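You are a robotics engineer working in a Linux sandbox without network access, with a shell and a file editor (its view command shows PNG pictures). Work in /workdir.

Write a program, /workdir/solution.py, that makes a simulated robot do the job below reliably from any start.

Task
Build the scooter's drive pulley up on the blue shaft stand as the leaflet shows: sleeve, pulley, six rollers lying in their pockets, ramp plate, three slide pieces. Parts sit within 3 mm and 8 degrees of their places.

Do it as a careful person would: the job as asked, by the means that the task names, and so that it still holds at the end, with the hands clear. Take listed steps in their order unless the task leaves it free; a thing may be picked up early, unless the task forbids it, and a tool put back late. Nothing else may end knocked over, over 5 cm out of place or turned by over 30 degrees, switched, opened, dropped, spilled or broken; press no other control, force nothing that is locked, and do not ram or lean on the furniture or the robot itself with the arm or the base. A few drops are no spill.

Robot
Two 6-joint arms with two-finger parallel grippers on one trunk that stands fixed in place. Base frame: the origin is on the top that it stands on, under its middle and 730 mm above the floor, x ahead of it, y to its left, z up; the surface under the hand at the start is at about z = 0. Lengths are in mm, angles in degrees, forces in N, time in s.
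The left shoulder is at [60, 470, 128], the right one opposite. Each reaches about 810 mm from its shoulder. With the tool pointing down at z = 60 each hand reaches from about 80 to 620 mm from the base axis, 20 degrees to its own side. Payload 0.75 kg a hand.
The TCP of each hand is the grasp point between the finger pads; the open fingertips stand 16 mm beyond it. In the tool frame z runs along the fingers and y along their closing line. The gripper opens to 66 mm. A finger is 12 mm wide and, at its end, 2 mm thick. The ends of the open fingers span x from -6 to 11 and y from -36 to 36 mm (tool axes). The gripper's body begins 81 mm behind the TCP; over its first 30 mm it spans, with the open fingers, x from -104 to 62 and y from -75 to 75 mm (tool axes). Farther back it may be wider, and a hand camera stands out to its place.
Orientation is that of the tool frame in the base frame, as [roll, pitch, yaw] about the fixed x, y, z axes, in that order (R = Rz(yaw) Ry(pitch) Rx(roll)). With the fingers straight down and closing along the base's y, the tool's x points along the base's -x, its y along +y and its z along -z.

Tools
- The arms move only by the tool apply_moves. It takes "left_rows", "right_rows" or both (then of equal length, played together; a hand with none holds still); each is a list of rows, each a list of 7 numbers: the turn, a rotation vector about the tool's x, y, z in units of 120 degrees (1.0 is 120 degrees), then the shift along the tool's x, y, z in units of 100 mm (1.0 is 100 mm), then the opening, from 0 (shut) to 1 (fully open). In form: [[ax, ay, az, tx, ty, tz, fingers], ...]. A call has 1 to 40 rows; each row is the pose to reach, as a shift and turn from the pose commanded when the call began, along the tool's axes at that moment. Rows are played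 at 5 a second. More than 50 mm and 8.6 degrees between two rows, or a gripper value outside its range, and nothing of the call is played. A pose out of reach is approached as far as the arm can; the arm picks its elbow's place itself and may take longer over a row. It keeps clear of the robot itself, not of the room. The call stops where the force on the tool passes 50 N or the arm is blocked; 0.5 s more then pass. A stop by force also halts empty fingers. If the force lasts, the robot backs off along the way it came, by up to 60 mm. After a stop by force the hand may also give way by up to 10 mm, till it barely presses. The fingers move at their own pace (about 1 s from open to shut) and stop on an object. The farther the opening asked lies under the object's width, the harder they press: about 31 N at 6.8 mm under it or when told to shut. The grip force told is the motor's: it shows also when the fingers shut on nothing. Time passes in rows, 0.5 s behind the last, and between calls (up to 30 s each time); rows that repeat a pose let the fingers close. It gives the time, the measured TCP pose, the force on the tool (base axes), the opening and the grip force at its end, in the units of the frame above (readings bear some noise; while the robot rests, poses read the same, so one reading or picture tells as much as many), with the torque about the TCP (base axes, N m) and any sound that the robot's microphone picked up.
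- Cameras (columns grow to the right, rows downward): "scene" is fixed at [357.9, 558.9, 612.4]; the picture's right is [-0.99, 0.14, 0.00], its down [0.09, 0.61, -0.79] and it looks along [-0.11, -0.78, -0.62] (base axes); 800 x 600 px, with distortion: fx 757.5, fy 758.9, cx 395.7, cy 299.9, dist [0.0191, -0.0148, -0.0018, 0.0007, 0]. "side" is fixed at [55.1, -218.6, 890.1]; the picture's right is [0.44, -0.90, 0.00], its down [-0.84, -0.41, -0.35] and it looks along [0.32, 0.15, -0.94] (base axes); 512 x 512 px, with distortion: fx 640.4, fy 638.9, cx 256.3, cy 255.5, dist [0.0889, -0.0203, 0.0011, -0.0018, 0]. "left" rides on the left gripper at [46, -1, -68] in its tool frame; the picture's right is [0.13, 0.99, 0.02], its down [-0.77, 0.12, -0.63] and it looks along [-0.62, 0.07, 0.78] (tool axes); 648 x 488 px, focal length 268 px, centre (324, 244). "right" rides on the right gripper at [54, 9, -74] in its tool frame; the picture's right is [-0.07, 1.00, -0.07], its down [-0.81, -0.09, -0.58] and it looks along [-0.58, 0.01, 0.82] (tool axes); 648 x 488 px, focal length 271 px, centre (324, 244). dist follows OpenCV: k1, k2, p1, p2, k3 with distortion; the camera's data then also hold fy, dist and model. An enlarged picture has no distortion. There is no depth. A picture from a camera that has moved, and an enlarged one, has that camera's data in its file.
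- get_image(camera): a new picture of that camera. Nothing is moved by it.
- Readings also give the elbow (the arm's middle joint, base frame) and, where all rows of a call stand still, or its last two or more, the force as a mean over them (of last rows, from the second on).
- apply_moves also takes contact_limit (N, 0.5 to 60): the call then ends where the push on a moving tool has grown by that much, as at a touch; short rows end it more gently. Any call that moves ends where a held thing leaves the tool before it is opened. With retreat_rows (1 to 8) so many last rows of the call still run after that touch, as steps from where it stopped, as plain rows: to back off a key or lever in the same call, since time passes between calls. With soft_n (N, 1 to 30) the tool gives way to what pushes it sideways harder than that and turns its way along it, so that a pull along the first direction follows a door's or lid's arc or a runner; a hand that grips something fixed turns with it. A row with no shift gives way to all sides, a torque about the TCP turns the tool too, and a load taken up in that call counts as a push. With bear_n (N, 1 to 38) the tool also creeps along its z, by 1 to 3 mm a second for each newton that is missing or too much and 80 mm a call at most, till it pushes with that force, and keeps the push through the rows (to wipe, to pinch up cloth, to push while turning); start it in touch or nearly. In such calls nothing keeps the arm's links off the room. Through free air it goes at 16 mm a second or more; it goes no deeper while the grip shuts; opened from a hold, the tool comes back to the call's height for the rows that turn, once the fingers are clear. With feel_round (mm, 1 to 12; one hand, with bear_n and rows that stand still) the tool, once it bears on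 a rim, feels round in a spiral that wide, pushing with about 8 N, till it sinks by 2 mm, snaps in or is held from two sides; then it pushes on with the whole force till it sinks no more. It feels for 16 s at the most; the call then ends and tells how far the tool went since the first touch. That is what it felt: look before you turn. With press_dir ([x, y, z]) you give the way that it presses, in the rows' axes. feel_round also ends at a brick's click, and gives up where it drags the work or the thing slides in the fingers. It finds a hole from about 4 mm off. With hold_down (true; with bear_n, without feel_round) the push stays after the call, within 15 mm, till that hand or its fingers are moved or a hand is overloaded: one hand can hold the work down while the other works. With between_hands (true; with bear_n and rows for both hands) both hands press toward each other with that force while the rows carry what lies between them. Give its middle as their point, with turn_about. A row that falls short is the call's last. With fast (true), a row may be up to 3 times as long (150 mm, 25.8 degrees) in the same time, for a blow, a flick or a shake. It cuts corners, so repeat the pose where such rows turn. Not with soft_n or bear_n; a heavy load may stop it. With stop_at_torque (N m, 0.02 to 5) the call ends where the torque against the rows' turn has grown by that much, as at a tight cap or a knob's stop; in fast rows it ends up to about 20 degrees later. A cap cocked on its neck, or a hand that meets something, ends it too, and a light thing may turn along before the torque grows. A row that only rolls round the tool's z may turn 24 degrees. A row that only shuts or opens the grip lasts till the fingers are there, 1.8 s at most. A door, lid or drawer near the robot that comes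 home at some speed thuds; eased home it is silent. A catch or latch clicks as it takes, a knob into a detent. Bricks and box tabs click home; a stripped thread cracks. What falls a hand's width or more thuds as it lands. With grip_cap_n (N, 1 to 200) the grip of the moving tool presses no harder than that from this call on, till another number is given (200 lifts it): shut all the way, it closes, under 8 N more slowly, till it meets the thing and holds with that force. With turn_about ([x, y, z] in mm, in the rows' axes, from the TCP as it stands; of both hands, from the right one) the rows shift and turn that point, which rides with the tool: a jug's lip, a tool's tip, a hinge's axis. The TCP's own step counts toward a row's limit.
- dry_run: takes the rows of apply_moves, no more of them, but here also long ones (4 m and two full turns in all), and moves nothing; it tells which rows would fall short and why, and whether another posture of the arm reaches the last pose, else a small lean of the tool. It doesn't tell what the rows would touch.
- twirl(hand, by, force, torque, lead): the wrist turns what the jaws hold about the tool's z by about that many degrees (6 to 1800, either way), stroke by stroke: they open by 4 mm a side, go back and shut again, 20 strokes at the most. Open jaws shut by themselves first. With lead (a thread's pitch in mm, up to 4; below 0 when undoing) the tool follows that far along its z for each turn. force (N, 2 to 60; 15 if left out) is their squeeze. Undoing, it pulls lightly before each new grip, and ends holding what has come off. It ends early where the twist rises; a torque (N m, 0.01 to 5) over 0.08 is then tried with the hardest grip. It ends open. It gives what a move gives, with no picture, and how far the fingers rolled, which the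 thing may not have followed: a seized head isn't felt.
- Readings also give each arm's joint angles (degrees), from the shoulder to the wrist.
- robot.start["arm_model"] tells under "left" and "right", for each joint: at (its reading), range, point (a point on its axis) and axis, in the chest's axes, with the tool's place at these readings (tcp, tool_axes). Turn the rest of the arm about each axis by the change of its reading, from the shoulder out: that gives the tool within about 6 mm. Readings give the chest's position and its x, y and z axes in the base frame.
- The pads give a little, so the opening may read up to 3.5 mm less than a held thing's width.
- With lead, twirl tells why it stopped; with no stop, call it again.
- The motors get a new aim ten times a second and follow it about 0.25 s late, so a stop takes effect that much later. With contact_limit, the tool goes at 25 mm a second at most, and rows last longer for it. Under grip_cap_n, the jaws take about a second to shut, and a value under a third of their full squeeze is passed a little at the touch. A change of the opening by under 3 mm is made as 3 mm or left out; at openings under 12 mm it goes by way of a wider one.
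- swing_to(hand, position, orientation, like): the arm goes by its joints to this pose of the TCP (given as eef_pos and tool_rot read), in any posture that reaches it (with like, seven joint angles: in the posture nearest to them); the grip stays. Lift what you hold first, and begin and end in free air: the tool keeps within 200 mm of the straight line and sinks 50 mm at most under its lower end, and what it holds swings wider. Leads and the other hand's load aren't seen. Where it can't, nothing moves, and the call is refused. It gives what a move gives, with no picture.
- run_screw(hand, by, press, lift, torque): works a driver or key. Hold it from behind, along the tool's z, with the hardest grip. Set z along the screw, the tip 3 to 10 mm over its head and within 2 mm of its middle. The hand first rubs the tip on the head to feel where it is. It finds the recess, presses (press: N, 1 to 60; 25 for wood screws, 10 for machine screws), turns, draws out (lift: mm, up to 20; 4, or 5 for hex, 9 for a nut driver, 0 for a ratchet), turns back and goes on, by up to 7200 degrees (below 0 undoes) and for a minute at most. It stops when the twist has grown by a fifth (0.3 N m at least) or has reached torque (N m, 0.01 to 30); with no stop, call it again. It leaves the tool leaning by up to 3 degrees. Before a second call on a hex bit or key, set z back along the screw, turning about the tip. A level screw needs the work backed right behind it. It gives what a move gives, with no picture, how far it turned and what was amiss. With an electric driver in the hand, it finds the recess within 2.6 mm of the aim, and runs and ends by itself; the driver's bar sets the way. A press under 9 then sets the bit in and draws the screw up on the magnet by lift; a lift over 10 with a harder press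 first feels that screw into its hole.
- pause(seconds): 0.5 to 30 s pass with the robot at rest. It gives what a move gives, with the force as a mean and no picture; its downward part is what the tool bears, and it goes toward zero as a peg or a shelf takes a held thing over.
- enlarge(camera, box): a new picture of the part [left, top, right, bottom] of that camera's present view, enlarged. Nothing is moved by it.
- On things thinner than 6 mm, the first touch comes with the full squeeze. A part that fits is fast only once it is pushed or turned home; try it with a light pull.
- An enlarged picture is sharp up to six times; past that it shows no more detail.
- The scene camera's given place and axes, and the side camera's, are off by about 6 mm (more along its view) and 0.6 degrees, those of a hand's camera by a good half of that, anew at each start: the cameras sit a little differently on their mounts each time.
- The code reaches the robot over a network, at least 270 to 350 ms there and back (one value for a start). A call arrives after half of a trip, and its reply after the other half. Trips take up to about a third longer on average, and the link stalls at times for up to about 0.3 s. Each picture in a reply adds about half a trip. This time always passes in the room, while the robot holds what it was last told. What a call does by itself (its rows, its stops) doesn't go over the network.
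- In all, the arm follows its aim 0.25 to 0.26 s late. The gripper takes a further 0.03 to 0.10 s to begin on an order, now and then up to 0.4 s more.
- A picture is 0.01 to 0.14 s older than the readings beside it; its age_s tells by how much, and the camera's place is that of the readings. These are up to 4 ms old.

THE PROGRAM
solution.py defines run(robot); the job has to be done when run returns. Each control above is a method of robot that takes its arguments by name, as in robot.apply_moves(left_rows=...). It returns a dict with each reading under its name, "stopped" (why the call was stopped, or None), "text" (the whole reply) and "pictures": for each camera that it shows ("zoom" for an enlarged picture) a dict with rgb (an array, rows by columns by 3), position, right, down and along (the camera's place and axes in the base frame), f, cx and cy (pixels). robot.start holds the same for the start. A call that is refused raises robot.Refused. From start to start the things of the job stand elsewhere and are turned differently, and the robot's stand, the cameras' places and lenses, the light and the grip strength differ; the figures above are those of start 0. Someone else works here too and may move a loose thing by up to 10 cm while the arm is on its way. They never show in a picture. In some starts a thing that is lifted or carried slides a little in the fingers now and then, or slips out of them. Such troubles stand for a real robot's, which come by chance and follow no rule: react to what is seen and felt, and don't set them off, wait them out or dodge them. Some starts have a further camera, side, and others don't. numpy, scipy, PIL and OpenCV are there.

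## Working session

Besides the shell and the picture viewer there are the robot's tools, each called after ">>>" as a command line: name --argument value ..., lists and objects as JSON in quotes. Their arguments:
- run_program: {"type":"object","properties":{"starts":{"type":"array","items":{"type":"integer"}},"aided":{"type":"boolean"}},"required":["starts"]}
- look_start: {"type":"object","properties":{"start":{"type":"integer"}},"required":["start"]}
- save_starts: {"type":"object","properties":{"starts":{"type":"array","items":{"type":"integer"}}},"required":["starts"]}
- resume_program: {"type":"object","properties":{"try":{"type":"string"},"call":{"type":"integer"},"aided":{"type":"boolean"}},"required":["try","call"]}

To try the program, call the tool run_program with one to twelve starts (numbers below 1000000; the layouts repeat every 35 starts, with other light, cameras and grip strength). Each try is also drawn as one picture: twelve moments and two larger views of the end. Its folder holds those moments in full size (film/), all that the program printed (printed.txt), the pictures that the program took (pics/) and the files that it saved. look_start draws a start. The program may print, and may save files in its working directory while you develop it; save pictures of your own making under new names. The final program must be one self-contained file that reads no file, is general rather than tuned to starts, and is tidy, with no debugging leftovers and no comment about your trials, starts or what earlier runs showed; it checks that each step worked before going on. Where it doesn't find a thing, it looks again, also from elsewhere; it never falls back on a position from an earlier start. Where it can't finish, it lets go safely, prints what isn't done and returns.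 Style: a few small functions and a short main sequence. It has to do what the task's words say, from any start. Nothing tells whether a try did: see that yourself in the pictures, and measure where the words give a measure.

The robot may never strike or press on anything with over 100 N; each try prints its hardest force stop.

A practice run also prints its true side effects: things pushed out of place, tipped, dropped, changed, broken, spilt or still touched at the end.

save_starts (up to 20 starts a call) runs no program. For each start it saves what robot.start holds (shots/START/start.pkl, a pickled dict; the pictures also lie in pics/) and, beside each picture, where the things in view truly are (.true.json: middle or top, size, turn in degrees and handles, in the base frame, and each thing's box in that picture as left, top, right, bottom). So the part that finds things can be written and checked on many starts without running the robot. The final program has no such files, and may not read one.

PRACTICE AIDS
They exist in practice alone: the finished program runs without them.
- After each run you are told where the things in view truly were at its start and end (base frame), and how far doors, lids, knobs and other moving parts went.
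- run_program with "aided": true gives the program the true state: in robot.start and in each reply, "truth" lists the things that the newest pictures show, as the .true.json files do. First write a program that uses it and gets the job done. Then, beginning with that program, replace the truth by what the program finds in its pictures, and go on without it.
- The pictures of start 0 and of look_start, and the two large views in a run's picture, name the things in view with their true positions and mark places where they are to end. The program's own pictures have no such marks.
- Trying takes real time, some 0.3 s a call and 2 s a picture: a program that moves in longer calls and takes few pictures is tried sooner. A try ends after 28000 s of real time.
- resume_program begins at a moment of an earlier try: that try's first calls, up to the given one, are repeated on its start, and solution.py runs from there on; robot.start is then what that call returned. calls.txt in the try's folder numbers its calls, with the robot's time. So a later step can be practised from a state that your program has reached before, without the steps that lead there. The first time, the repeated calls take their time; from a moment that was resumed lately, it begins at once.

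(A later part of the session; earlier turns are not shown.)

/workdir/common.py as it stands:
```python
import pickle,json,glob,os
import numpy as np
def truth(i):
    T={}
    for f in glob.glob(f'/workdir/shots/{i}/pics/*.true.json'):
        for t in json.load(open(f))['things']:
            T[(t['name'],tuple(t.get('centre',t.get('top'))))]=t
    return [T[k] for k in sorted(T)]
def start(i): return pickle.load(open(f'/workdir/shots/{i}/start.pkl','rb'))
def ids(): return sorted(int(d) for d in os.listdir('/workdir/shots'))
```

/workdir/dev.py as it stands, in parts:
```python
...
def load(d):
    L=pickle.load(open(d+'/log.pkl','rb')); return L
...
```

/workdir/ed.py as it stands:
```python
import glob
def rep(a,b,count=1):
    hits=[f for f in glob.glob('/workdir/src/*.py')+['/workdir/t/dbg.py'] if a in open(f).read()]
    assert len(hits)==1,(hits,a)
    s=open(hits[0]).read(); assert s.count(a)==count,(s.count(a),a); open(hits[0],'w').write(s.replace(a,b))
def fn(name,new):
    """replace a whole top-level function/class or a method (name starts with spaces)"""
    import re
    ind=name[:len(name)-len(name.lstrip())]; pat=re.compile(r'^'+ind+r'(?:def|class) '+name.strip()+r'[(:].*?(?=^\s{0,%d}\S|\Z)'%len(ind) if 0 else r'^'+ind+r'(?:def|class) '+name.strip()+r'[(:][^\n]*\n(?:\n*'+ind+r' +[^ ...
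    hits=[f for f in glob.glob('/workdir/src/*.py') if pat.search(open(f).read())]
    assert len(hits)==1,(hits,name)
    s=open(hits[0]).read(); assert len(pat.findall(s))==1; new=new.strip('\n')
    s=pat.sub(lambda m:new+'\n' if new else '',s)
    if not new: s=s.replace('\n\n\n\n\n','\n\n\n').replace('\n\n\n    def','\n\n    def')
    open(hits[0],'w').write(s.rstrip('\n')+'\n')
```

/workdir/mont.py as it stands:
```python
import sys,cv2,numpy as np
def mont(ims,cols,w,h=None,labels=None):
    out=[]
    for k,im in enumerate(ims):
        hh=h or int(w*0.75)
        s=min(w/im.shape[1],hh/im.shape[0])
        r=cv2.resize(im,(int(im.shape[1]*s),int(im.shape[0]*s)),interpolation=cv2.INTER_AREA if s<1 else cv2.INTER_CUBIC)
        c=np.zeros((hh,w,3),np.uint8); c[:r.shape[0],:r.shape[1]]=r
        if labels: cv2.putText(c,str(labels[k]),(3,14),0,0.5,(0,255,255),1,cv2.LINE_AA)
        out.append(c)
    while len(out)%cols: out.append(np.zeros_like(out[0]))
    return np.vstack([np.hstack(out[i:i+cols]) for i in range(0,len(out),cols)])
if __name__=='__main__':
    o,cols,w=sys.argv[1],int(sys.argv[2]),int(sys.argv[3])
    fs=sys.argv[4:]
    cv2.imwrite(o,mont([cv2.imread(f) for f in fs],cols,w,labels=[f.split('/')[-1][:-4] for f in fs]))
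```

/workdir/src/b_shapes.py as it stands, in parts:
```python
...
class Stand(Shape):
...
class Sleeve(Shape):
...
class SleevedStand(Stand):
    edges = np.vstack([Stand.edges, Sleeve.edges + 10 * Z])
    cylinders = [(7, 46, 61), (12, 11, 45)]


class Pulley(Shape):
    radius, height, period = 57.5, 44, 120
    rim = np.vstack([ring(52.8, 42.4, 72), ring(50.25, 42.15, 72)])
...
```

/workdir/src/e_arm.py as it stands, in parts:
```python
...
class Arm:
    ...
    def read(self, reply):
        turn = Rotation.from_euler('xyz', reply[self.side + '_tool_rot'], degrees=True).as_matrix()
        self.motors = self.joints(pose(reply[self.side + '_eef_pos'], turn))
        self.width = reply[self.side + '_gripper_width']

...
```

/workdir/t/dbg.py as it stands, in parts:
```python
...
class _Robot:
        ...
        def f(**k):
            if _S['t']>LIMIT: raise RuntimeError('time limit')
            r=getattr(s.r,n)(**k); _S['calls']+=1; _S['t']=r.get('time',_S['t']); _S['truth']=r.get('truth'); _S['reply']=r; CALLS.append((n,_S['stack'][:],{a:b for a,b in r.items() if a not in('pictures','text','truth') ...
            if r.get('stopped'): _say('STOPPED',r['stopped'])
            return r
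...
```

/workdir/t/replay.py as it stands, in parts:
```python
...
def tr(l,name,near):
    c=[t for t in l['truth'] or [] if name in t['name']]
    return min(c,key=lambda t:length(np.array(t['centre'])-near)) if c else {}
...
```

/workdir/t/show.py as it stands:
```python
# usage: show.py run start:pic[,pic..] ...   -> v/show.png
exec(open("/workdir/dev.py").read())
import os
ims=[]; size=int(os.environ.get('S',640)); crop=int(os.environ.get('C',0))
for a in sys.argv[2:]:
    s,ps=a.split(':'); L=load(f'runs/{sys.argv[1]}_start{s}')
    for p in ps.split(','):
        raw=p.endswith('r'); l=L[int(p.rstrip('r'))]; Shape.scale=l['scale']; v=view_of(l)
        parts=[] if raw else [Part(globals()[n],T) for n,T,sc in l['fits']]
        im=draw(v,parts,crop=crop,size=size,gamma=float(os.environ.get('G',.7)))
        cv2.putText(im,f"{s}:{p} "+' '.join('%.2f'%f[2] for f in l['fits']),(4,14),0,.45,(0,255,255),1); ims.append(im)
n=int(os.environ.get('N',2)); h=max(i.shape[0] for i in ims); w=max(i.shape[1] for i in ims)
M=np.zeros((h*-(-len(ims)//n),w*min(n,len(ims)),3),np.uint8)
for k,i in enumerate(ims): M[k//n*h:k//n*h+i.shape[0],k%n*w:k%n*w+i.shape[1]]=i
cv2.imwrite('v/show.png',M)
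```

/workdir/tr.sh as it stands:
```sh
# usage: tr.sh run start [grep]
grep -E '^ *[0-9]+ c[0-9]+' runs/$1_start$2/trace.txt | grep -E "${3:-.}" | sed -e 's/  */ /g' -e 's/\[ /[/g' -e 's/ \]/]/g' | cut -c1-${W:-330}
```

>>> run_program --starts '[3,8,9,10,11,12,13,14,16,17,24,27]' --aided true

```text
start 3: the program ran to its end; ended at 2330 s after 655 calls; force stops 0; side effects: none; picture: runs/017_start3/film.png
truly, at the start (base frame, mm): blue shaft stand middle [252.0, -15.0, 32.0], turned -90.0 degrees; steel sleeve middle [354.0, 90.0, 19.0], turned -62.0 degrees; drive pulley middle [197.0, 160.0, 22.0], turned 135.0 degrees; gold ramp plate middle [386.0, -36.0, 8.0], turned -84.0 degrees; red roller middle [231.0, -96.0, 11.0], turned 5.0 degrees; red roller middle [251.0, -125.0, 11.0], turned 18.0 degrees; red roller middle [238.0, -184.0, 11.0], turned -1.0 degrees; red roller middle [176.0, -109.0, 11.0], turned 8.0 degrees; red roller middle [178.0, -148.0, 11.0], turned 5.0 degrees; red roller middle [182.0, -195.0, 11.0], turned 5.0 degrees; black slide piece middle [403.0, -174.0, 12.0], turned -39.0 degrees; black slide piece middle [422.0, -189.0, 5.0], turned 93.0 degrees; black slide piece middle [325.0, 210.0, 12.0], turned 109.0 degrees; pulley leaflet middle [542.0, 45.0, 127.0], turned -85.0 degrees; pulley parts board middle [260.0, 10.0, 3.0], turned -85.0 degrees
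truly, at the end (base frame, mm): blue shaft stand middle [252.0, -13.0, 32.0], turned -91.0 degrees; steel sleeve middle [252.0, -13.0, 30.0], turned -62.0 degrees; drive pulley middle [251.0, -14.0, 34.0], turned 117.0 degrees; gold ramp plate middle [252.0, -14.0, 53.0], turned 117.0 degrees; red roller middle [274.0, -29.0, 34.0], turned -34.0 degrees; red roller middle [249.0, -41.0, 34.0], turned 87.0 degrees; red roller middle [275.0, -1.0, 34.0], turned -152.0 degrees; red roller middle [228.0, 1.0, 34.0], turned 147.0 degrees; red roller middle [226.0, -26.0, 34.0], turned -153.0 degrees; red roller middle [252.0, 13.0, 34.0], turned -93.0 degrees; black slide piece middle [234.0, 21.0, 48.0], turned 117.0 degrees; black slide piece middle [230.0, -45.0, 48.0], turned -124.0 degrees; black slide piece middle [290.0, -16.0, 48.0], turned -3.0 degrees; pulley leaflet middle [542.0, 45.0, 127.0], turned -85.0 degrees
pulley: the stand is no longer where it was
slide pieces: it is no longer where it was
slide pieces: it does not go in
slide pieces: it is no longer where it was
slide pieces: it is no longer where it was
The pulley is built.

start 8: the program ran to its end; ended at 1894 s after 517 calls; force stops 0; side effects: none; picture: runs/017_start8/film.png
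truly, at the start (base frame, mm): blue shaft stand middle [340.0, 47.0, 30.0], turned -91.0 degrees; steel sleeve middle [376.0, 277.0, 17.0], turned -166.0 degrees; drive pulley middle [273.0, 219.0, 21.0], turned 77.0 degrees; gold ramp plate middle [417.0, -125.0, 7.0], turned 68.0 degrees; red roller middle [312.0, -36.0, 10.0], turned -163.0 degrees; red roller middle [314.0, -66.0, 10.0], turned 17.0 degrees; red roller middle [321.0, -129.0, 10.0], turned 1.0 degrees; red roller middle [261.0, -25.0, 10.0], turned 1.0 degrees; red roller middle [260.0, -76.0, 10.0], turned -2.0 degrees; red roller middle [268.0, -151.0, 10.0], turned 168.0 degrees; black slide piece middle [492.0, 174.0, 4.0], turned 11.0 degrees; black slide piece middle [352.0, 240.0, 11.0], turned -108.0 degrees; black slide piece middle [347.0, 141.0, 11.0], turned -5.0 degrees; pulley parts board middle [339.0, 70.0, 2.0], turned -85.0 degrees; pulley leaflet middle [624.0, 80.0, 126.0], turned -85.0 degrees
truly, at the end (base frame, mm): blue shaft stand middle [340.0, 47.0, 30.0], turned -91.0 degrees; steel sleeve middle [340.0, 48.0, 29.0], turned -50.0 degrees; drive pulley middle [340.0, 48.0, 32.0], turned 118.0 degrees; gold ramp plate middle [340.0, 47.0, 51.0], turned -122.0 degrees; red roller middle [363.0, 33.0, 32.0], turned -32.0 degrees; red roller middle [317.0, 61.0, 32.0], turned 147.0 degrees; red roller middle [315.0, 34.0, 32.0], turned 28.0 degrees; red roller middle [364.0, 61.0, 32.0], turned -151.0 degrees; red roller middle [340.0, 75.0, 32.0], turned 86.0 degrees; red roller middle [340.0, 20.0, 32.0], turned 87.0 degrees; black slide piece middle [379.0, 46.0, 47.0], turned -2.0 degrees; black slide piece middle [319.0, 15.0, 47.0], turned -122.0 degrees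; black slide piece middle [322.0, 82.0, 47.0], turned 118.0 degrees; red checked napkin middle [246.0, -628.0, 17.0], its own corners [[103.0, -651.0, 10.0], [235.0, -710.0, -6.0], [379.0, -678.0, -7.0], [302.0, -505.0, -7.0]], 27% lying open; pulley leaflet middle [624.0, 80.0, 126.0], turned -85.0 degrees; pulley parts board middle [339.0, 70.0, 2.0], turned -85.0 degrees
sleeve: it is no longer where it was
The pulley is built.

start 9: the program ran to its end; ended at 2138 s after 586 calls; force stops 0; side effects: none; picture: runs/017_start9/film.png
truly, at the start (base frame, mm): blue shaft stand middle [226.0, 17.0, 32.0], turned 104.0 degrees; steel sleeve middle [373.0, 110.0, 18.0], turned -159.0 degrees; drive pulley middle [249.0, 194.0, 22.0], turned -116.0 degrees; gold ramp plate middle [360.0, -142.0, 6.0], turned 173.0 degrees; red roller middle [264.0, -63.0, 10.0], turned -10.0 degrees; red roller middle [260.0, -130.0, 10.0], turned 180.0 degrees; red roller middle [260.0, -180.0, 10.0], turned 180.0 degrees; red roller middle [201.0, -80.0, 10.0], turned 180.0 degrees; red roller middle [200.0, -130.0, 10.0], turned 180.0 degrees; red roller middle [200.0, -179.0, 10.0], turned -176.0 degrees; black slide piece middle [393.0, 0.0, 11.0], turned 82.0 degrees; black slide piece middle [462.0, 207.0, 3.0], turned -19.0 degrees; black slide piece middle [430.0, 2.0, 11.0], turned 147.0 degrees; pulley parts board middle [302.0, 29.0, 2.0], turned -91.0 degrees; pulley leaflet middle [585.0, 26.0, 124.0], turned -91.0 degrees
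truly, at the end (base frame, mm): blue shaft stand middle [226.0, 17.0, 32.0], turned 104.0 degrees; steel sleeve middle [226.0, 16.0, 30.0], turned -153.0 degrees; drive pulley middle [226.0, 16.0, 34.0], turned 2.0 degrees; gold ramp plate middle [226.0, 17.0, 54.0], turned 2.0 degrees; red roller middle [253.0, 2.0, 34.0], turned 151.0 degrees; red roller middle [251.0, 31.0, 34.0], turned 37.0 degrees; red roller middle [225.0, 44.0, 34.0], turned 91.0 degrees; red roller middle [226.0, -13.0, 34.0], turned -51.0 degrees; red roller middle [202.0, 0.0, 34.0], turned 36.0 degrees; red roller middle [201.0, 29.0, 34.0], turned 156.0 degrees; black slide piece middle [205.0, 51.0, 49.0], turned 122.0 degrees; black slide piece middle [268.0, 18.0, 49.0], turned 2.0 degrees; black slide piece middle [207.0, -21.0, 49.0], turned -117.0 degrees
sleeve: it sits askew in the fingers
rollers: the stand is no longer where it was
slide pieces: the fingers missed it
slide pieces: the fingers missed it
slide pieces: the fingers missed it
The pulley is built.

start 10: the program ran to its end; ended at 1815 s after 567 calls; force stops 0; side effects: none; picture: runs/017_start10/film.png
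truly, at the start (base frame, mm): blue shaft stand middle [311.0, 15.0, 27.0], turned 12.0 degrees; steel sleeve middle [422.0, 224.0, 14.0], turned -23.0 degrees; drive pulley middle [291.0, 195.0, 18.0], turned 143.0 degrees; gold ramp plate middle [408.0, -96.0, 4.0], turned -75.0 degrees; red roller middle [294.0, -61.0, 7.0], turned 178.0 degrees; red roller middle [292.0, -108.0, 7.0], turned -11.0 degrees; red roller middle [290.0, -162.0, 7.0], turned -176.0 degrees; red roller middle [238.0, -47.0, 7.0], turned -178.0 degrees; red roller middle [254.0, -100.0, 7.0], turned 176.0 degrees; red roller middle [406.0, 184.0, 7.0], turned -43.0 degrees; black slide piece middle [404.0, 83.0, 8.0], turned 177.0 degrees; black slide piece middle [440.0, -177.0, 8.0], turned 99.0 degrees; black slide piece middle [218.0, -161.0, 8.0], turned 101.0 degrees; pulley parts board middle [335.0, 39.0, 0.0], turned -92.0 degrees; pulley leaflet middle [620.0, 55.0, 123.0], turned -91.0 degrees
truly, at the end (base frame, mm): blue shaft stand middle [312.0, 14.0, 27.0], turned 12.0 degrees; steel sleeve middle [312.0, 13.0, 26.0], turned 154.0 degrees; drive pulley middle [312.0, 14.0, 29.0], turned 116.0 degrees; gold ramp plate middle [312.0, 13.0, 48.0], turned 116.0 degrees; red roller middle [335.0, -2.0, 29.0], turned -35.0 degrees; red roller middle [311.0, -13.0, 29.0], turned -94.0 degrees; red roller middle [289.0, 29.0, 29.0], turned 147.0 degrees; red roller middle [314.0, 41.0, 29.0], turned 87.0 degrees; red roller middle [288.0, 2.0, 29.0], turned -153.0 degrees; red roller middle [337.0, 25.0, 29.0], turned 28.0 degrees; black slide piece middle [295.0, 48.0, 44.0], turned 116.0 degrees; black slide piece middle [291.0, -18.0, 44.0], turned -123.0 degrees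; black slide piece middle [350.0, 11.0, 44.0], turned -4.0 degrees; red checked napkin middle [159.0, -640.0, 14.0], its own corners [[14.0, -647.0, 7.0], [139.0, -720.0, -9.0], [285.0, -705.0, -10.0], [229.0, -525.0, -10.0]], 27% lying open
sleeve: it is no longer where it was
pulley: the stand is no longer where it was
slide pieces: it does not go in
The pulley is built.

start 11: the program ran to its end; ended at 2070 s after 570 calls; force stops 0; side effects: none; picture: runs/017_start11/film.png
truly, at the start (base frame, mm): blue shaft stand middle [283.0, 61.0, 37.0], turned 0.0 degrees; steel sleeve middle [320.0, -34.0, 23.0], turned -135.0 degrees; drive pulley middle [216.0, 195.0, 27.0], turned -177.0 degrees; gold ramp plate middle [419.0, -52.0, 12.0], turned 44.0 degrees; red roller middle [207.0, -132.0, 15.0], turned 1.0 degrees; red roller middle [266.0, -126.0, 15.0], turned -169.0 degrees; red roller middle [273.0, -184.0, 15.0], turned 8.0 degrees; red roller middle [202.0, -96.0, 15.0], turned -176.0 degrees; red roller middle [329.0, 195.0, 15.0], turned 26.0 degrees; red roller middle [212.0, -182.0, 15.0], turned -169.0 degrees; black slide piece middle [377.0, 146.0, 17.0], turned 98.0 degrees; black slide piece middle [265.0, -54.0, 17.0], turned -86.0 degrees; black slide piece middle [375.0, 208.0, 17.0], turned 23.0 degrees; pulley parts board middle [289.0, 37.0, 7.0], turned -84.0 degrees; pulley leaflet middle [570.0, 53.0, 130.0], turned -83.0 degrees
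truly, at the end (base frame, mm): blue shaft stand middle [283.0, 61.0, 37.0], turned 0.0 degrees; steel sleeve middle [283.0, 61.0, 35.0], turned -16.0 degrees; drive pulley middle [283.0, 61.0, 39.0], turned -1.0 degrees; gold ramp plate middle [283.0, 61.0, 60.0], turned 119.0 degrees; red roller middle [309.0, 45.0, 39.0], turned -31.0 degrees; red roller middle [258.0, 47.0, 39.0], turned -150.0 degrees; red roller middle [283.0, 31.0, 39.0], turned -91.0 degrees; red roller middle [258.0, 76.0, 39.0], turned 150.0 degrees; red roller middle [284.0, 89.0, 39.0], turned 90.0 degrees; red roller middle [309.0, 76.0, 39.0], turned 29.0 degrees; black slide piece middle [262.0, 25.0, 55.0], turned -121.0 degrees; black slide piece middle [263.0, 97.0, 55.0], turned 120.0 degrees; black slide piece middle [324.0, 60.0, 55.0], turned -1.0 degrees; red checked napkin middle [204.0, -658.0, 22.0], its own corners [[62.0, -683.0, 15.0], [195.0, -740.0, -2.0], [338.0, -707.0, -2.0], [259.0, -535.0, -2.0]], 27% lying open; pulley leaflet middle [570.0, 53.0, 130.0], turned -83.0 degrees
sleeve: the fingers missed it
sleeve: it is no longer where it was
sleeve: it is no longer where it was
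The pulley is built.

start 12: the program ran to its end; ended at 1896 s after 554 calls; force stops 0; side effects: none; picture: runs/017_start12/film.png
truly, at the start (base frame, mm): blue shaft stand middle [252.0, 49.0, 30.0], turned 158.0 degrees; steel sleeve middle [443.0, 205.0, 16.0], turned 124.0 degrees; drive pulley middle [273.0, 208.0, 20.0], turned -125.0 degrees; gold ramp plate middle [399.0, -193.0, 5.0], turned 60.0 degrees; red roller middle [278.0, -40.0, 8.0], turned -169.0 degrees; red roller middle [389.0, 239.0, 8.0], turned 167.0 degrees; red roller middle [277.0, -169.0, 8.0], turned -177.0 degrees; red roller middle [222.0, -58.0, 8.0], turned 2.0 degrees; red roller middle [283.0, -128.0, 8.0], turned 177.0 degrees; red roller middle [219.0, -156.0, 8.0], turned -2.0 degrees; black slide piece middle [441.0, -75.0, 10.0], turned -119.0 degrees; black slide piece middle [230.0, -97.0, 10.0], turned -91.0 degrees; black slide piece middle [360.0, -46.0, 10.0], turned 9.0 degrees; pulley parts board middle [322.0, 46.0, 1.0], turned -92.0 degrees; pulley leaflet middle [594.0, -11.0, 124.0], turned -91.0 degrees
truly, at the end (base frame, mm): blue shaft stand middle [252.0, 49.0, 30.0], turned 158.0 degrees; steel sleeve middle [252.0, 48.0, 28.0], turned -99.0 degrees; drive pulley middle [253.0, 49.0, 32.0], turned -5.0 degrees; gold ramp plate middle [252.0, 49.0, 52.0], turned -5.0 degrees; red roller middle [276.0, 32.0, 32.0], turned -36.0 degrees; red roller middle [250.0, 20.0, 32.0], turned 84.0 degrees; red roller middle [279.0, 61.0, 32.0], turned -157.0 degrees; red roller middle [227.0, 37.0, 32.0], turned -156.0 degrees; red roller middle [230.0, 66.0, 32.0], turned -36.0 degrees; black slide piece middle [236.0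, 85.0, 47.0], turned 115.0 degrees; black slide piece middle [229.0, 16.0, 47.0], turned -125.0 degrees; black slide piece middle [292.0, 45.0, 47.0], turned -5.0 degrees; red checked napkin middle [145.0, -632.0, 15.0], its own corners [[1.0, -637.0, 8.0], [125.0, -712.0, -8.0], [271.0, -698.0, -9.0], [216.0, -517.0, -9.0]], 27% lying open
rollers: it is no longer where it was
The pulley is built.

start 13: the program ran to its end; ended at 2124 s after 593 calls; force stops 0; side effects: none; picture: runs/017_start13/film.png
truly, at the start (base frame, mm): blue shaft stand middle [321.0, 36.0, 32.0], turned -93.0 degrees; steel sleeve middle [418.0, 16.0, 18.0], turned 43.0 degrees; drive pulley middle [218.0, 246.0, 22.0], turned -110.0 degrees; gold ramp plate middle [358.0, -102.0, 8.0], turned -98.0 degrees; red roller middle [291.0, -125.0, 11.0], turned 15.0 degrees; red roller middle [421.0, 229.0, 11.0], turned -64.0 degrees; red roller middle [288.0, -158.0, 11.0], turned -2.0 degrees; red roller middle [229.0, -78.0, 11.0], turned -11.0 degrees; red roller middle [470.0, 59.0, 11.0], turned 72.0 degrees; red roller middle [229.0, -178.0, 11.0], turned -7.0 degrees; black slide piece middle [233.0, -109.0, 12.0], turned -92.0 degrees; black slide piece middle [291.0, -63.0, 12.0], turned -91.0 degrees; black slide piece middle [459.0, 92.0, 12.0], turned 92.0 degrees; pulley parts board middle [332.0, 41.0, 3.0], turned -92.0 degrees; pulley leaflet middle [610.0, -9.0, 126.0], turned -93.0 degrees
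truly, at the end (base frame, mm): blue shaft stand middle [321.0, 36.0, 32.0], turned -93.0 degrees; steel sleeve middle [321.0, 36.0, 30.0], turned -154.0 degrees; drive pulley middle [321.0, 36.0, 34.0], turned -121.0 degrees; gold ramp plate middle [322.0, 36.0, 53.0], turned 120.0 degrees; red roller middle [298.0, 51.0, 34.0], turned 149.0 degrees; red roller middle [347.0, 50.0, 34.0], turned 29.0 degrees; red roller middle [322.0, 9.0, 34.0], turned -91.0 degrees; red roller middle [345.0, 22.0, 34.0], turned -31.0 degrees; red roller middle [322.0, 63.0, 34.0], turned 88.0 degrees; red roller middle [298.0, 23.0, 33.0], turned -148.0 degrees; black slide piece middle [361.0, 36.0, 48.0], turned -1.0 degrees; black slide piece middle [302.0, 2.0, 48.0], turned -120.0 degrees; black slide piece middle [302.0, 70.0, 48.0], turned 119.0 degrees; red checked napkin middle [155.0, -637.0, 18.0], its own corners [[10.0, -642.0, 11.0], [134.0, -717.0, -5.0], [280.0, -703.0, -6.0], [225.0, -522.0, -6.0]], 27% lying open
pulley: the stand is no longer where it was
slide pieces: it is no longer where it was
The pulley is built.

start 14: the program ran to its end; ended at 2808 s after 808 calls; force stops 0; side effects: vr pulley is still touched; picture: runs/017_start14/film.png
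truly, at the start (base frame, mm): blue shaft stand middle [298.0, 100.0, 30.0], turned -89.0 degrees; steel sleeve middle [357.0, 167.0, 17.0], turned -55.0 degrees; drive pulley middle [274.0, 240.0, 21.0], turned -150.0 degrees; gold ramp plate middle [370.0, -120.0, 6.0], turned -168.0 degrees; red roller middle [292.0, 6.0, 9.0], turned 13.0 degrees; red roller middle [284.0, -63.0, 9.0], turned 3.0 degrees; red roller middle [302.0, -128.0, 9.0], turned -6.0 degrees; red roller middle [249.0, -37.0, 9.0], turned 0.0 degrees; red roller middle [243.0, -66.0, 9.0], turned -176.0 degrees; red roller middle [245.0, -113.0, 9.0], turned 2.0 degrees; black slide piece middle [461.0, 6.0, 11.0], turned 64.0 degrees; black slide piece middle [390.0, -38.0, 11.0], turned 131.0 degrees; black slide piece middle [387.0, 248.0, 11.0], turned -157.0 degrees; pulley parts board middle [331.0, 87.0, 2.0], turned -88.0 degrees; pulley leaflet middle [603.0, 130.0, 125.0], turned -91.0 degrees
truly, at the end (base frame, mm): blue shaft stand middle [299.0, 99.0, 30.0], turned -89.0 degrees; steel sleeve middle [299.0, 99.0, 28.0], turned 30.0 degrees; drive pulley middle [336.0, 100.0, 179.0], turned -67.0 degrees; gold ramp plate middle [371.0, -121.0, 6.0], turned -168.0 degrees; red roller middle [293.0, 5.0, 9.0], turned 13.0 degrees; red roller middle [284.0, -64.0, 9.0], turned 2.0 degrees; red roller middle [302.0, -129.0, 9.0], turned -6.0 degrees; red roller middle [250.0, -38.0, 9.0], turned 0.0 degrees; red roller middle [244.0, -67.0, 9.0], turned 4.0 degrees; red roller middle [246.0, -114.0, 9.0], turned 2.0 degrees; black slide piece middle [461.0, 4.0, 11.0], turned 64.0 degrees; black slide piece middle [391.0, -38.0, 11.0], turned 131.0 degrees; black slide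 piece middle [388.0, 247.0, 11.0], turned -157.0 degrees; pulley parts board middle [332.0, 87.0, 2.0], turned -88.0 degrees; pulley leaflet middle [603.0, 130.0, 125.0], turned -91.0 degrees; red checked napkin middle [214.0, -604.0, 17.0], its own corners [[71.0, -622.0, 10.0], [201.0, -686.0, -7.0], [345.0, -659.0, -7.0], [275.0, -484.0, -7.0]], 27% lying open
pulley: the stand is no longer where it was
pulley: the stand is no longer where it was
pulley: the stand is no longer where it was
pulley: the stand is no longer where it was
pulley: the stand is no longer where it was
pulley: the stand is no longer where it was
pulley: the stand is no longer where it was
pulley: the stand is not to be seen
pulley: the stand is no longer where it was
pulley: the stand is no longer where it was
pulley: the stand is no longer where it was
pulley: the stand is no longer where it was
pulley: the stand is no longer where it was
pulley: the stand is no longer where it was
pulley: the stand is no longer where it was
pulley: the stand is no longer where it was
pulley: the stand is no longer where it was
pulley: the stand is not to be seen
pulley: the stand is no longer where it was
pulley: the stand is no longer where it was
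pulley: the stand is no longer where it was
pulley: the stand is no longer where it was
pulley: the stand is no longer where it was
pulley: the stand is no longer where it was
pulley: the stand is no longer where it was
pulley: the stand is not to be seen
pulley: the stand is no longer where it was
pulley: the stand is no longer where it was
pulley: the stand is no longer where it was
elf.side + '_rows': rows})
  File "solution.py", line 1454, in f
    if _S['t']>LIMIT: raise RuntimeError('time limit')
                      ^^^^^^^^^^^^^^^^^^^^^^^^^^^^^^^^
RuntimeError: time limit

start 16: the program ran to its end; ended at 1461 s after 460 calls; force stops 0; side effects: none; picture: runs/017_start16/film.png
truly, at the start (base frame, mm): blue shaft stand middle [324.0, 12.0, 33.0], turned -76.0 degrees; steel sleeve middle [412.0, 126.0, 19.0], turned -105.0 degrees; drive pulley middle [289.0, 191.0, 23.0], turned -136.0 degrees; gold ramp plate middle [361.0, -185.0, 8.0], turned -105.0 degrees; red roller middle [288.0, -70.0, 12.0], turned -3.0 degrees; red roller middle [452.0, -131.0, 12.0], turned 6.0 degrees; red roller middle [282.0, -165.0, 12.0], turned -3.0 degrees; red roller middle [231.0, -84.0, 12.0], turned -16.0 degrees; red roller middle [228.0, -114.0, 12.0], turned -30.0 degrees; red roller middle [225.0, -161.0, 12.0], turned -3.0 degrees; black slide piece middle [433.0, 178.0, 13.0], turned -57.0 degrees; black slide piece middle [296.0, -98.0, 13.0], turned 100.0 degrees; black slide piece middle [494.0, -6.0, 6.0], turned -178.0 degrees; pulley parts board middle [332.0, 32.0, 4.0], turned -93.0 degrees; pulley leaflet middle [614.0, 15.0, 127.0], turned -93.0 degrees
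truly, at the end (base frame, mm): blue shaft stand middle [326.0, 15.0, 33.0], turned -76.0 degrees; steel sleeve middle [326.0, 15.0, 31.0], turned 102.0 degrees; drive pulley middle [326.0, 15.0, 34.0], turned 125.0 degrees; gold ramp plate middle [326.0, 14.0, 54.0], turned -115.0 degrees; red roller middle [323.0, 41.0, 35.0], turned 97.0 degrees; red roller middle [300.0, 27.0, 35.0], turned -26.0 degrees; red roller middle [329.0, -12.0, 35.0], turned -87.0 degrees; red roller middle [351.0, 3.0, 35.0], turned -25.0 degrees; red roller middle [348.0, 31.0, 35.0], turned 32.0 degrees; red roller middle [304.0, -1.0, 35.0], turned -147.0 degrees; black slide piece middle [365.0, 18.0, 49.0], turned 6.0 degrees; black slide piece middle [303.0, 46.0, 49.0], turned 123.0 degrees; black slide piece middle [310.0, -21.0, 49.0], turned -115.0 degrees; red checked napkin middle [133.0, -640.0, 19.0], its own corners [[-12.0, -641.0, 12.0], [110.0, -720.0, -4.0], [256.0, -710.0, -5.0], [207.0, -528.0, -5.0]], 27% lying open
The pulley is built.

start 17: the program ran to its end; ended at 2801 s after 719 calls; force stops 0; side effects: none; picture: runs/017_start17/film.png
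truly, at the start (base frame, mm): blue shaft stand middle [223.0, 39.0, 30.0], turned -177.0 degrees; steel sleeve middle [334.0, 109.0, 17.0], turned 9.0 degrees; drive pulley middle [171.0, 210.0, 21.0], turned 6.0 degrees; gold ramp plate middle [363.0, -86.0, 5.0], turned -130.0 degrees; red roller middle [218.0, -59.0, 8.0], turned 7.0 degrees; red roller middle [296.0, 143.0, 8.0], turned -171.0 degrees; red roller middle [218.0, -185.0, 8.0], turned 4.0 degrees; red roller middle [173.0, -48.0, 8.0], turned 14.0 degrees; red roller middle [163.0, -105.0, 8.0], turned -7.0 degrees; red roller middle [171.0, -172.0, 8.0], turned 4.0 degrees; black slide piece middle [372.0, 284.0, 2.0], turned 109.0 degrees; black slide piece middle [224.0, -108.0, 10.0], turned 96.0 degrees; black slide piece middle [396.0, 96.0, 2.0], turned -31.0 degrees; pulley parts board middle [244.0, 54.0, 1.0], turned -83.0 degrees; pulley leaflet middle [523.0, 94.0, 123.0], turned -83.0 degrees
truly, at the end (base frame, mm): blue shaft stand middle [223.0, 39.0, 30.0], turned -177.0 degrees; steel sleeve middle [223.0, 39.0, 28.0], turned 31.0 degrees; drive pulley middle [224.0, 39.0, 32.0], turned 120.0 degrees; gold ramp plate middle [223.0, 39.0, 53.0], turned -120.0 degrees; red roller middle [248.0, 25.0, 32.0], turned -33.0 degrees; red roller middle [250.0, 53.0, 32.0], turned -149.0 degrees; red roller middle [199.0, 25.0, 32.0], turned -150.0 degrees; red roller middle [224.0, 69.0, 32.0], turned -90.0 degrees; red roller middle [199.0, 53.0, 32.0], turned -30.0 degrees; red roller middle [224.0, 11.0, 32.0], turned -89.0 degrees; black slide piece middle [264.0, 39.0, 48.0], turned 0.0 degrees; black slide piece middle [203.0, 74.0, 48.0], turned 120.0 degrees; black slide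 piece middle [396.0, 96.0, 2.0], turned -31.0 degrees; pulley leaflet middle [523.0, 94.0, 123.0], turned -83.0 degrees; pulley parts board middle [244.0, 54.0, 1.0], turned -83.0 degrees
slide pieces: it is no longer where it was
slide pieces: it is no longer where it was
slide pieces: it is no longer where it was
slide pieces: it is no longer where it was
slide pieces: it is no longer where it was
slide pieces: it is no longer where it was
slide pieces: it is no longer where it was
slide pieces: it is no longer where it was
slide pieces: it is no longer where it was
slide pieces: it is no longer where it was
~~~~~~~~^^^^^^^^^^^^^^^^^^
  File "solution.py", line 1454, in f
    if _S['t']>LIMIT: raise RuntimeError('time limit')
                      ^^^^^^^^^^^^^^^^^^^^^^^^^^^^^^^^
RuntimeError: time limit

start 24: the program ran to its end; ended at 2803 s after 754 calls; force stops 0; side effects: none; picture: runs/017_start24/film.png
truly, at the start (base frame, mm): blue shaft stand middle [317.0, 40.0, 32.0], turned -71.0 degrees; steel sleeve middle [479.0, 195.0, 11.0], turned -103.0 degrees; drive pulley middle [267.0, 212.0, 22.0], turned -170.0 degrees; gold ramp plate middle [464.0, -147.0, 7.0], turned -64.0 degrees; red roller middle [302.0, -54.0, 10.0], turned 4.0 degrees; red roller middle [305.0, -102.0, 10.0], turned 87.0 degrees; red roller middle [316.0, -167.0, 10.0], turned 2.0 degrees; red roller middle [390.0, 103.0, 10.0], turned -130.0 degrees; red roller middle [247.0, -107.0, 10.0], turned 4.0 degrees; red roller middle [251.0, -155.0, 10.0], turned 4.0 degrees; black slide piece middle [243.0, -58.0, 12.0], turned 94.0 degrees; black slide piece middle [488.0, 92.0, 4.0], turned 150.0 degrees; black slide piece middle [507.0, 55.0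, 3.0], turned 109.0 degrees; pulley parts board middle [333.0, 56.0, 3.0], turned -86.0 degrees; pulley leaflet middle [615.0, 77.0, 126.0], turned -86.0 degrees
truly, at the end (base frame, mm): blue shaft stand middle [318.0, 40.0, 32.0], turned -71.0 degrees; drive pulley middle [317.0, 40.0, 34.0], turned 122.0 degrees; gold ramp plate middle [318.0, 40.0, 54.0], turned -118.0 degrees; red roller middle [316.0, 69.0, 34.0], turned -88.0 degrees; red roller middle [319.0, 12.0, 34.0], turned -90.0 degrees; red roller middle [292.0, 24.0, 34.0], turned 32.0 degrees; red roller middle [293.0, 54.0, 34.0], turned 153.0 degrees; red roller middle [343.0, 26.0, 34.0], turned 152.0 degrees; black slide piece middle [358.0, 41.0, 49.0], turned 2.0 degrees; black slide piece middle [296.0, 73.0, 49.0], turned 122.0 degrees; black slide piece middle [138.0, 5.0, 4.0], turned -151.0 degrees; pulley parts board middle [333.0, 56.0, 3.0], turned -86.0 degrees; pulley leaflet middle [615.0, 77.0, 126.0], turned -86.0 degrees
pulley: the stand is no longer where it was
pulley: the stand is no longer where it was
pulley: the stand is no longer where it was
pulley: the stand is no longer where it was
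pulley: the stand is no longer where it was
pulley: the stand is no longer where it was
slide pieces: it is no longer where it was
slide pieces: it is no longer where it was
slide pieces: it is no longer where it was
slide pieces: it is no longer where it was
slide pieces: it is no longer where it was
~~~~~~~~^^^^^^^^^^^^^^^^^^
  File "solution.py", line 1454, in f
    if _S['t']>LIMIT: raise RuntimeError('time limit')
                      ^^^^^^^^^^^^^^^^^^^^^^^^^^^^^^^^
RuntimeError: time limit

start 27: the program ran to its end; ended at 2802 s after 687 calls; force stops 0; side effects: none; picture: runs/017_start27/film.png
truly, at the start (base frame, mm): blue shaft stand middle [249.0, 58.0, 30.0], turned 103.0 degrees; steel sleeve middle [348.0, 35.0, 17.0], turned -143.0 degrees; drive pulley middle [259.0, 222.0, 20.0], turned -14.0 degrees; gold ramp plate middle [417.0, -76.0, 6.0], turned -98.0 degrees; red roller middle [291.0, -33.0, 9.0], turned 4.0 degrees; red roller middle [298.0, -59.0, 9.0], turned 2.0 degrees; red roller middle [297.0, -126.0, 9.0], turned -11.0 degrees; red roller middle [236.0, -45.0, 9.0], turned 5.0 degrees; red roller middle [238.0, -83.0, 9.0], turned 4.0 degrees; red roller middle [241.0, -129.0, 9.0], turned 4.0 degrees; black slide piece middle [330.0, 269.0, 11.0], turned -79.0 degrees; black slide piece middle [459.0, 139.0, 3.0], turned 30.0 degrees; black slide piece middle [481.0, 101.0, 7.0], turned 121.0 degrees; pulley parts board middle [321.0, 72.0, 2.0], turned -86.0 degrees; pulley leaflet middle [591.0, 83.0, 125.0], turned -86.0 degrees
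truly, at the end (base frame, mm): blue shaft stand middle [249.0, 58.0, 30.0], turned 103.0 degrees; steel sleeve middle [249.0, 58.0, 28.0], turned 113.0 degrees; drive pulley middle [249.0, 58.0, 32.0], turned 111.0 degrees; gold ramp plate middle [249.0, 58.0, 51.0], turned -129.0 degrees; red roller middle [275.0, 69.0, 32.0], turned 21.0 degrees; red roller middle [253.0, 85.0, 32.0], turned 81.0 degrees; red roller middle [228.0, 75.0, 32.0], turned 140.0 degrees; red roller middle [246.0, 32.0, 31.0], turned -98.0 degrees; red roller middle [270.0, 41.0, 32.0], turned -41.0 degrees; red roller middle [224.0, 48.0, 32.0], turned -159.0 degrees; black slide piece middle [235.0, 94.0, 46.0], turned 111.0 degrees; black slide piece middle [287.0, 52.0, 46.0], turned -9.0 degrees; black slide piece middle [481.0, 101.0, 7.0], turned 121.0 degrees; pulley parts board middle [321.0, 72.0, 2.0], turned -86.0 degrees; red checked napkin middle [210.0, -620.0, 17.0], its own corners [[66.0, -639.0, 10.0], [197.0, -701.0, -7.0], [341.0, -673.0, -7.0], [269.0, -499.0, -7.0]], 27% lying open
slide pieces: it is no longer where it was
slide pieces: a move was cut short
slide pieces: it is no longer where it was
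^^^^^^^^^^^^^^^^^^^^^^^^^^
  File "solution.py", line 1454, in f
    if _S['t']>LIMIT: raise RuntimeError('time limit')
                      ^^^^^^^^^^^^^^^^^^^^^^^^^^^^^^^^
RuntimeError: time limit
```

```bash
cd /workdir; W=150 sh tr.sh 017 14 | cut -d' ' -f1,3- | grep -B9 -m1 TROUBLE; for s in 14 24 3 10 13 9; do sh tr.sh 017 $s 'TROUBLE.*stand' | head -3 | awk -v s=$s '{printf "%s:%s %s; ", s, $3, $5}'; done
```

```text
 c88 p31 locate Pulley [296.6 98.6 31.7] yaw -5.7 tilt 0.3 score 0.17 moved [-1.2 1. -1.1] 
 c88 p31 empty_seats pulley 1 
 c88 p31 plan left final=True cost 0.0=0.0+0.0 w 35 open 47 lean 1,0 
 c90 p32 locate Pulley [275.4 237.9 19.7] yaw -150.2 tilt 0.7 score 0.74 moved [0.3 0.1 -2.4] 
 c91 p32 slide_to [0.5 -0.8 -2.2 0.2 0.1 0.3] 
 c92 p32 slide_to [-0.6 0.4 -0.7 0.1 0.1 -0.2] 
 c93 p32 grip 0.0 -> 34.5 
 c97 p34 locate SleevedStand [297.2 96.7 32.8] yaw 168.1 tilt 0.0 score 0.43 moved [-0.6 -0.9 -0.] 
 c97 p34 locate SleevedStand [297.2 96.7 32.7] yaw 165.0 tilt 0.1 score 0.43 moved [-0. 0. -0.] 
 c97 p34 TROUBLE sight_assembly the stand is no longer where it was
14:p34 sight_assembly; 14:p35 sight_assembly; 14:p35 fit_in; 24:p35 sight_assembly; 24:p35 fit_in; 24:p40 sight_assembly; 3:p33 sight_assembly; 3:p34 sight_assembly; 3:p34 fit_in; 10:p48 sight_assembly; 10:p48 fit_in; 10:p53 sight_assembly; 13:p36 sight_assembly; 13:p36 fit_in; 9:p53 sight_assembly; 9:p53 fit_in; 
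```

```bash
cd /workdir && S=430 N=3 python3 t/show.py 017 14:34,35 24:35 3:34 10:48 9:53
```

```text
Traceback (most recent call last):
  File "/workdir/t/show.py", line 9, in <module>
    parts=[] if raw else [Part(globals()[n],T) for n,T,sc in l['fits']]
                               ~~~~~~~~~^^^
KeyError: 'Laden'
```

View /workdir/v/show.png

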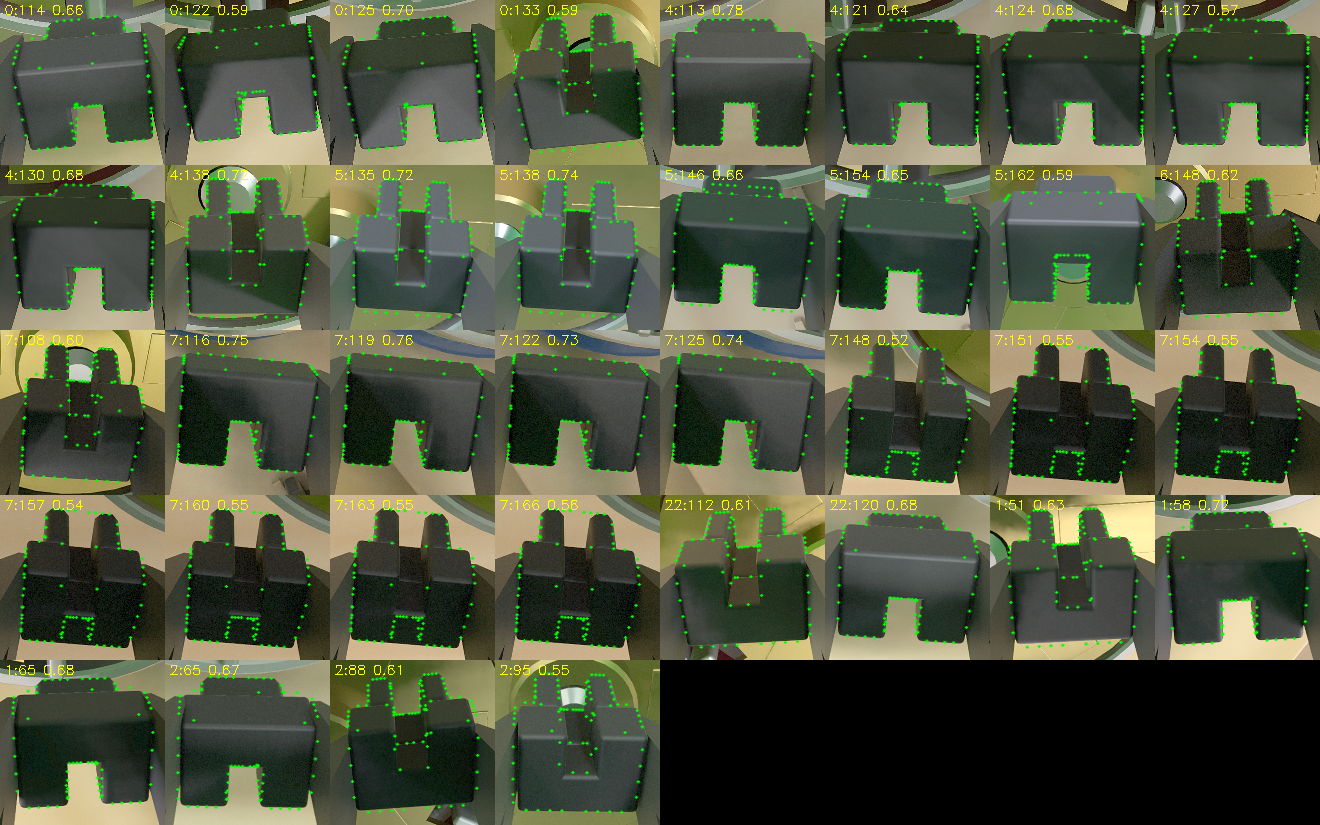

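```bash
cd /workdir && echo "Laden=Pulley" >> dev.py; sed -i "s/for n,T,sc in l\['fits'\]\]/for n,T,sc in l['fits'][-int(os.environ.get('F',1)):]]/" t/show.py; rm v/show.png; S=430 N=3 python3 t/show.py 017 14:34,35 24:35 3:34 10:48 9:53
```

```text
(no output)
```

View /workdir/v/show.png

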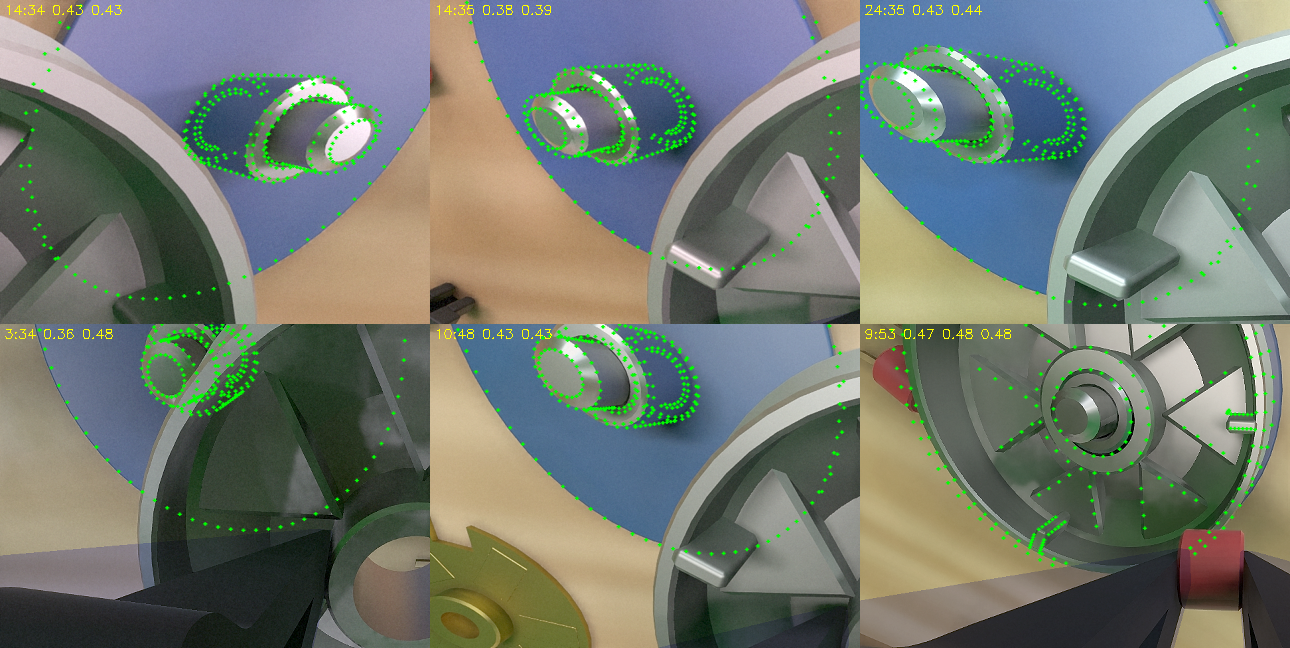

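```bash
cd /workdir && python3 - <<'E'
from ed import *
rep("""    cylinders = [(7, 46, 61), (12, 11, 45)]
""","""    cylinders = [(7, 46, 61), (12, 11, 45)]

    def solid(p):
        return Stand.solid(p) | Sleeve.solid(p - 10 * Z)
""")
E
cat > sum.sh <<'E'
# sum.sh run start [from-picture] : short story of a try
W=400 sh tr.sh $1 $2 'empty_seats|TROUBLE|plan |sink|solve|STOPPED| grip 0' | awk -v f=${3:--1} -v t=${4:-999} 'substr($3,2)+0>=f && substr($3,2)+0<=t' | sed -e 's/^ *[0-9]* c[0-9]* //; s/sink \([-0-9.]*\) .*/sink \1/; s/empty_seats //; s/plan \(.\)[a-z]* final=\(.\)[a-z]* cost \([0-9]*\).* w \([0-9]*\) open [0-9]* lean/\1\2 c\3 w\4/; s/([0-9]*s)//; s/grip 0.0 -> /g/; s/TROUBLE \([a-z_]*\) .*\(.\{14\}\)$/!\1 \2/; s/slide pieces/sl/; s/rollers/ro/' | awk '{p=$1; $1=""; if(p!=q) printf " %s", p; q=p; printf "%s;", $0} END{print ""}'
E
sh sum.sh 017 9; cat > t/z1.py <<'E'
__name__='x'; exec(open('/workdir/t/replay.py').read())
for r in sorted(glob.glob(f'runs/{sys.argv[1]}_start*')):
    L=load(r); l=L[-1]; t=[t for x in L for t in x['truth'] or [] if 'stand' in t['name']][-1]
    sc=[max(f[2] for f in x['fits'] if f[0]=='Laden') for x in L if any(f[0]=='Laden' for f in x['fits'])]
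    z=[x['stand'][2,3]-t['foot_top_z'][0] for x in L[20:]]
    print(r[5:],'scale %.3f true %.3f'%(l['scale'],t['size'][0]/124),'dz first %.1f range %.1f %.1f'%(z[0],min(z),max(z)),'scores',np.percentile(sc,[0,10,50]) if sc else '')
E
python3 t/z1.py 017
```

```text
 p12 solve_calibration [-0.8 233. 16. -1.1] 1.00 [2.5 -0.2 0.4 -5. -0.4 -2.5] [-1.8 0.5 -0.2 1.6 1.4 0.5]; p22 sleeve 1; p24 lT c0 w24 1,0; p25 g22.9; p28 !sight_held in the fingers; p30 sleeve 1; p32 lT c0 w24 1,0; p33 g22.8; p36 sink 0.8; p38 sleeve 0; p40 pulley 1; lT c0 w37 1,0; p41 g36.8; p44 sink 0.4; p46 pulley 0; p48 ro 6; p50 rT c1 w15 1,0; p51 g13.9; p53 !sight_assembly r where it was; !fit_in r where it was; p55 ro 6; p57 rT c1 w15 3,0; p58 g14.2; p61 sink -1.4; p63 ro 5; p65 rT c1 w15 2,0; p66 g14.2; p69 sink 0.1; p71 ro 4; p73 rT c1 w15 1,0; p74 g13.9; p77 sink -2.0; p79 ro 3; p81 rT c1 w15 1,0; p82 g13.9; p85 sink -0.3; p87 ro 2; p89 rT c1 w15 1,0; p90 g13.9; p93 sink 0.7; p95 ro 1; p97 rT c1 w15 16,0; p98 g13.9; p101 sink 0.4; p103 ro 0; p105 ramp plate 1; rT c0 w30 0,0; p106 g28.5; p110 sink 0.1; p112 ramp plate 0; p114 sl 3; p116 lT c1 w20 0,0; p117 g19.3; p120 sink 0.7; p122 sl 2; p124 rT c1 w20 0,0; p125 g19.3; p128 sink -0.1; p130 sl 1; p132 lT c1 w20 11,10; p133 !take gers missed it; p135 sl 1; p145 lT c1 w20 11,10; p146 !take gers missed it; p148 sl 1; p160 lT c1 w20 11,10; p161 !take gers missed it; p163 sl 1; p173 lT c1 w20 10,10; p174 g19.3; p177 sink -0.8; p179 sl 0;
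017_start10 scale 0.935 true 0.927 dz first -1.4 range -4.1 -1.1 scores [0.66 0.7  0.79]
017_start11 scale 1.003 true 1.000 dz first 0.8 range -1.0 1.5 scores [0.65 0.72 0.79]
017_start12 scale 0.973 true 0.976 dz first 4.1 range 2.4 4.6 scores [0.63 0.72 0.8 ]
017_start13 scale 0.951 true 0.952 dz first -1.2 range -1.8 -0.4 scores [0.68 0.72 0.8 ]
017_start14 scale 0.945 true 0.935 dz first 1.7 range 1.7 3.1 scores [0.13 0.13 0.13]
017_start16 scale 0.941 true 0.944 dz first -2.4 range -3.7 -1.5 scores [0.59 0.73 0.84]
017_start17 scale 0.998 true 0.992 dz first -2.1 range -3.4 -1.5 scores [0.68 0.7  0.77]
017_start24 scale 0.986 true 0.976 dz first -0.5 range -1.8 0.8 scores [0.62 0.74 0.81]
017_start27 scale 0.935 true 0.927 dz first -1.2 range -2.4 -0.2 scores [0.54 0.67 0.78]
017_start3 scale 0.945 true 0.944 dz first -0.1 range -1.3 0.1 scores [0.65 0.69 0.76]
017_start8 scale 0.938 true 0.935 dz first 2.4 range 0.2 4.1 scores [0.62 0.7  0.82]
017_start9 scale 0.992 true 1.000 dz first -1.1 range -2.4 1.7 scores [0.48 0.73 0.83]
```

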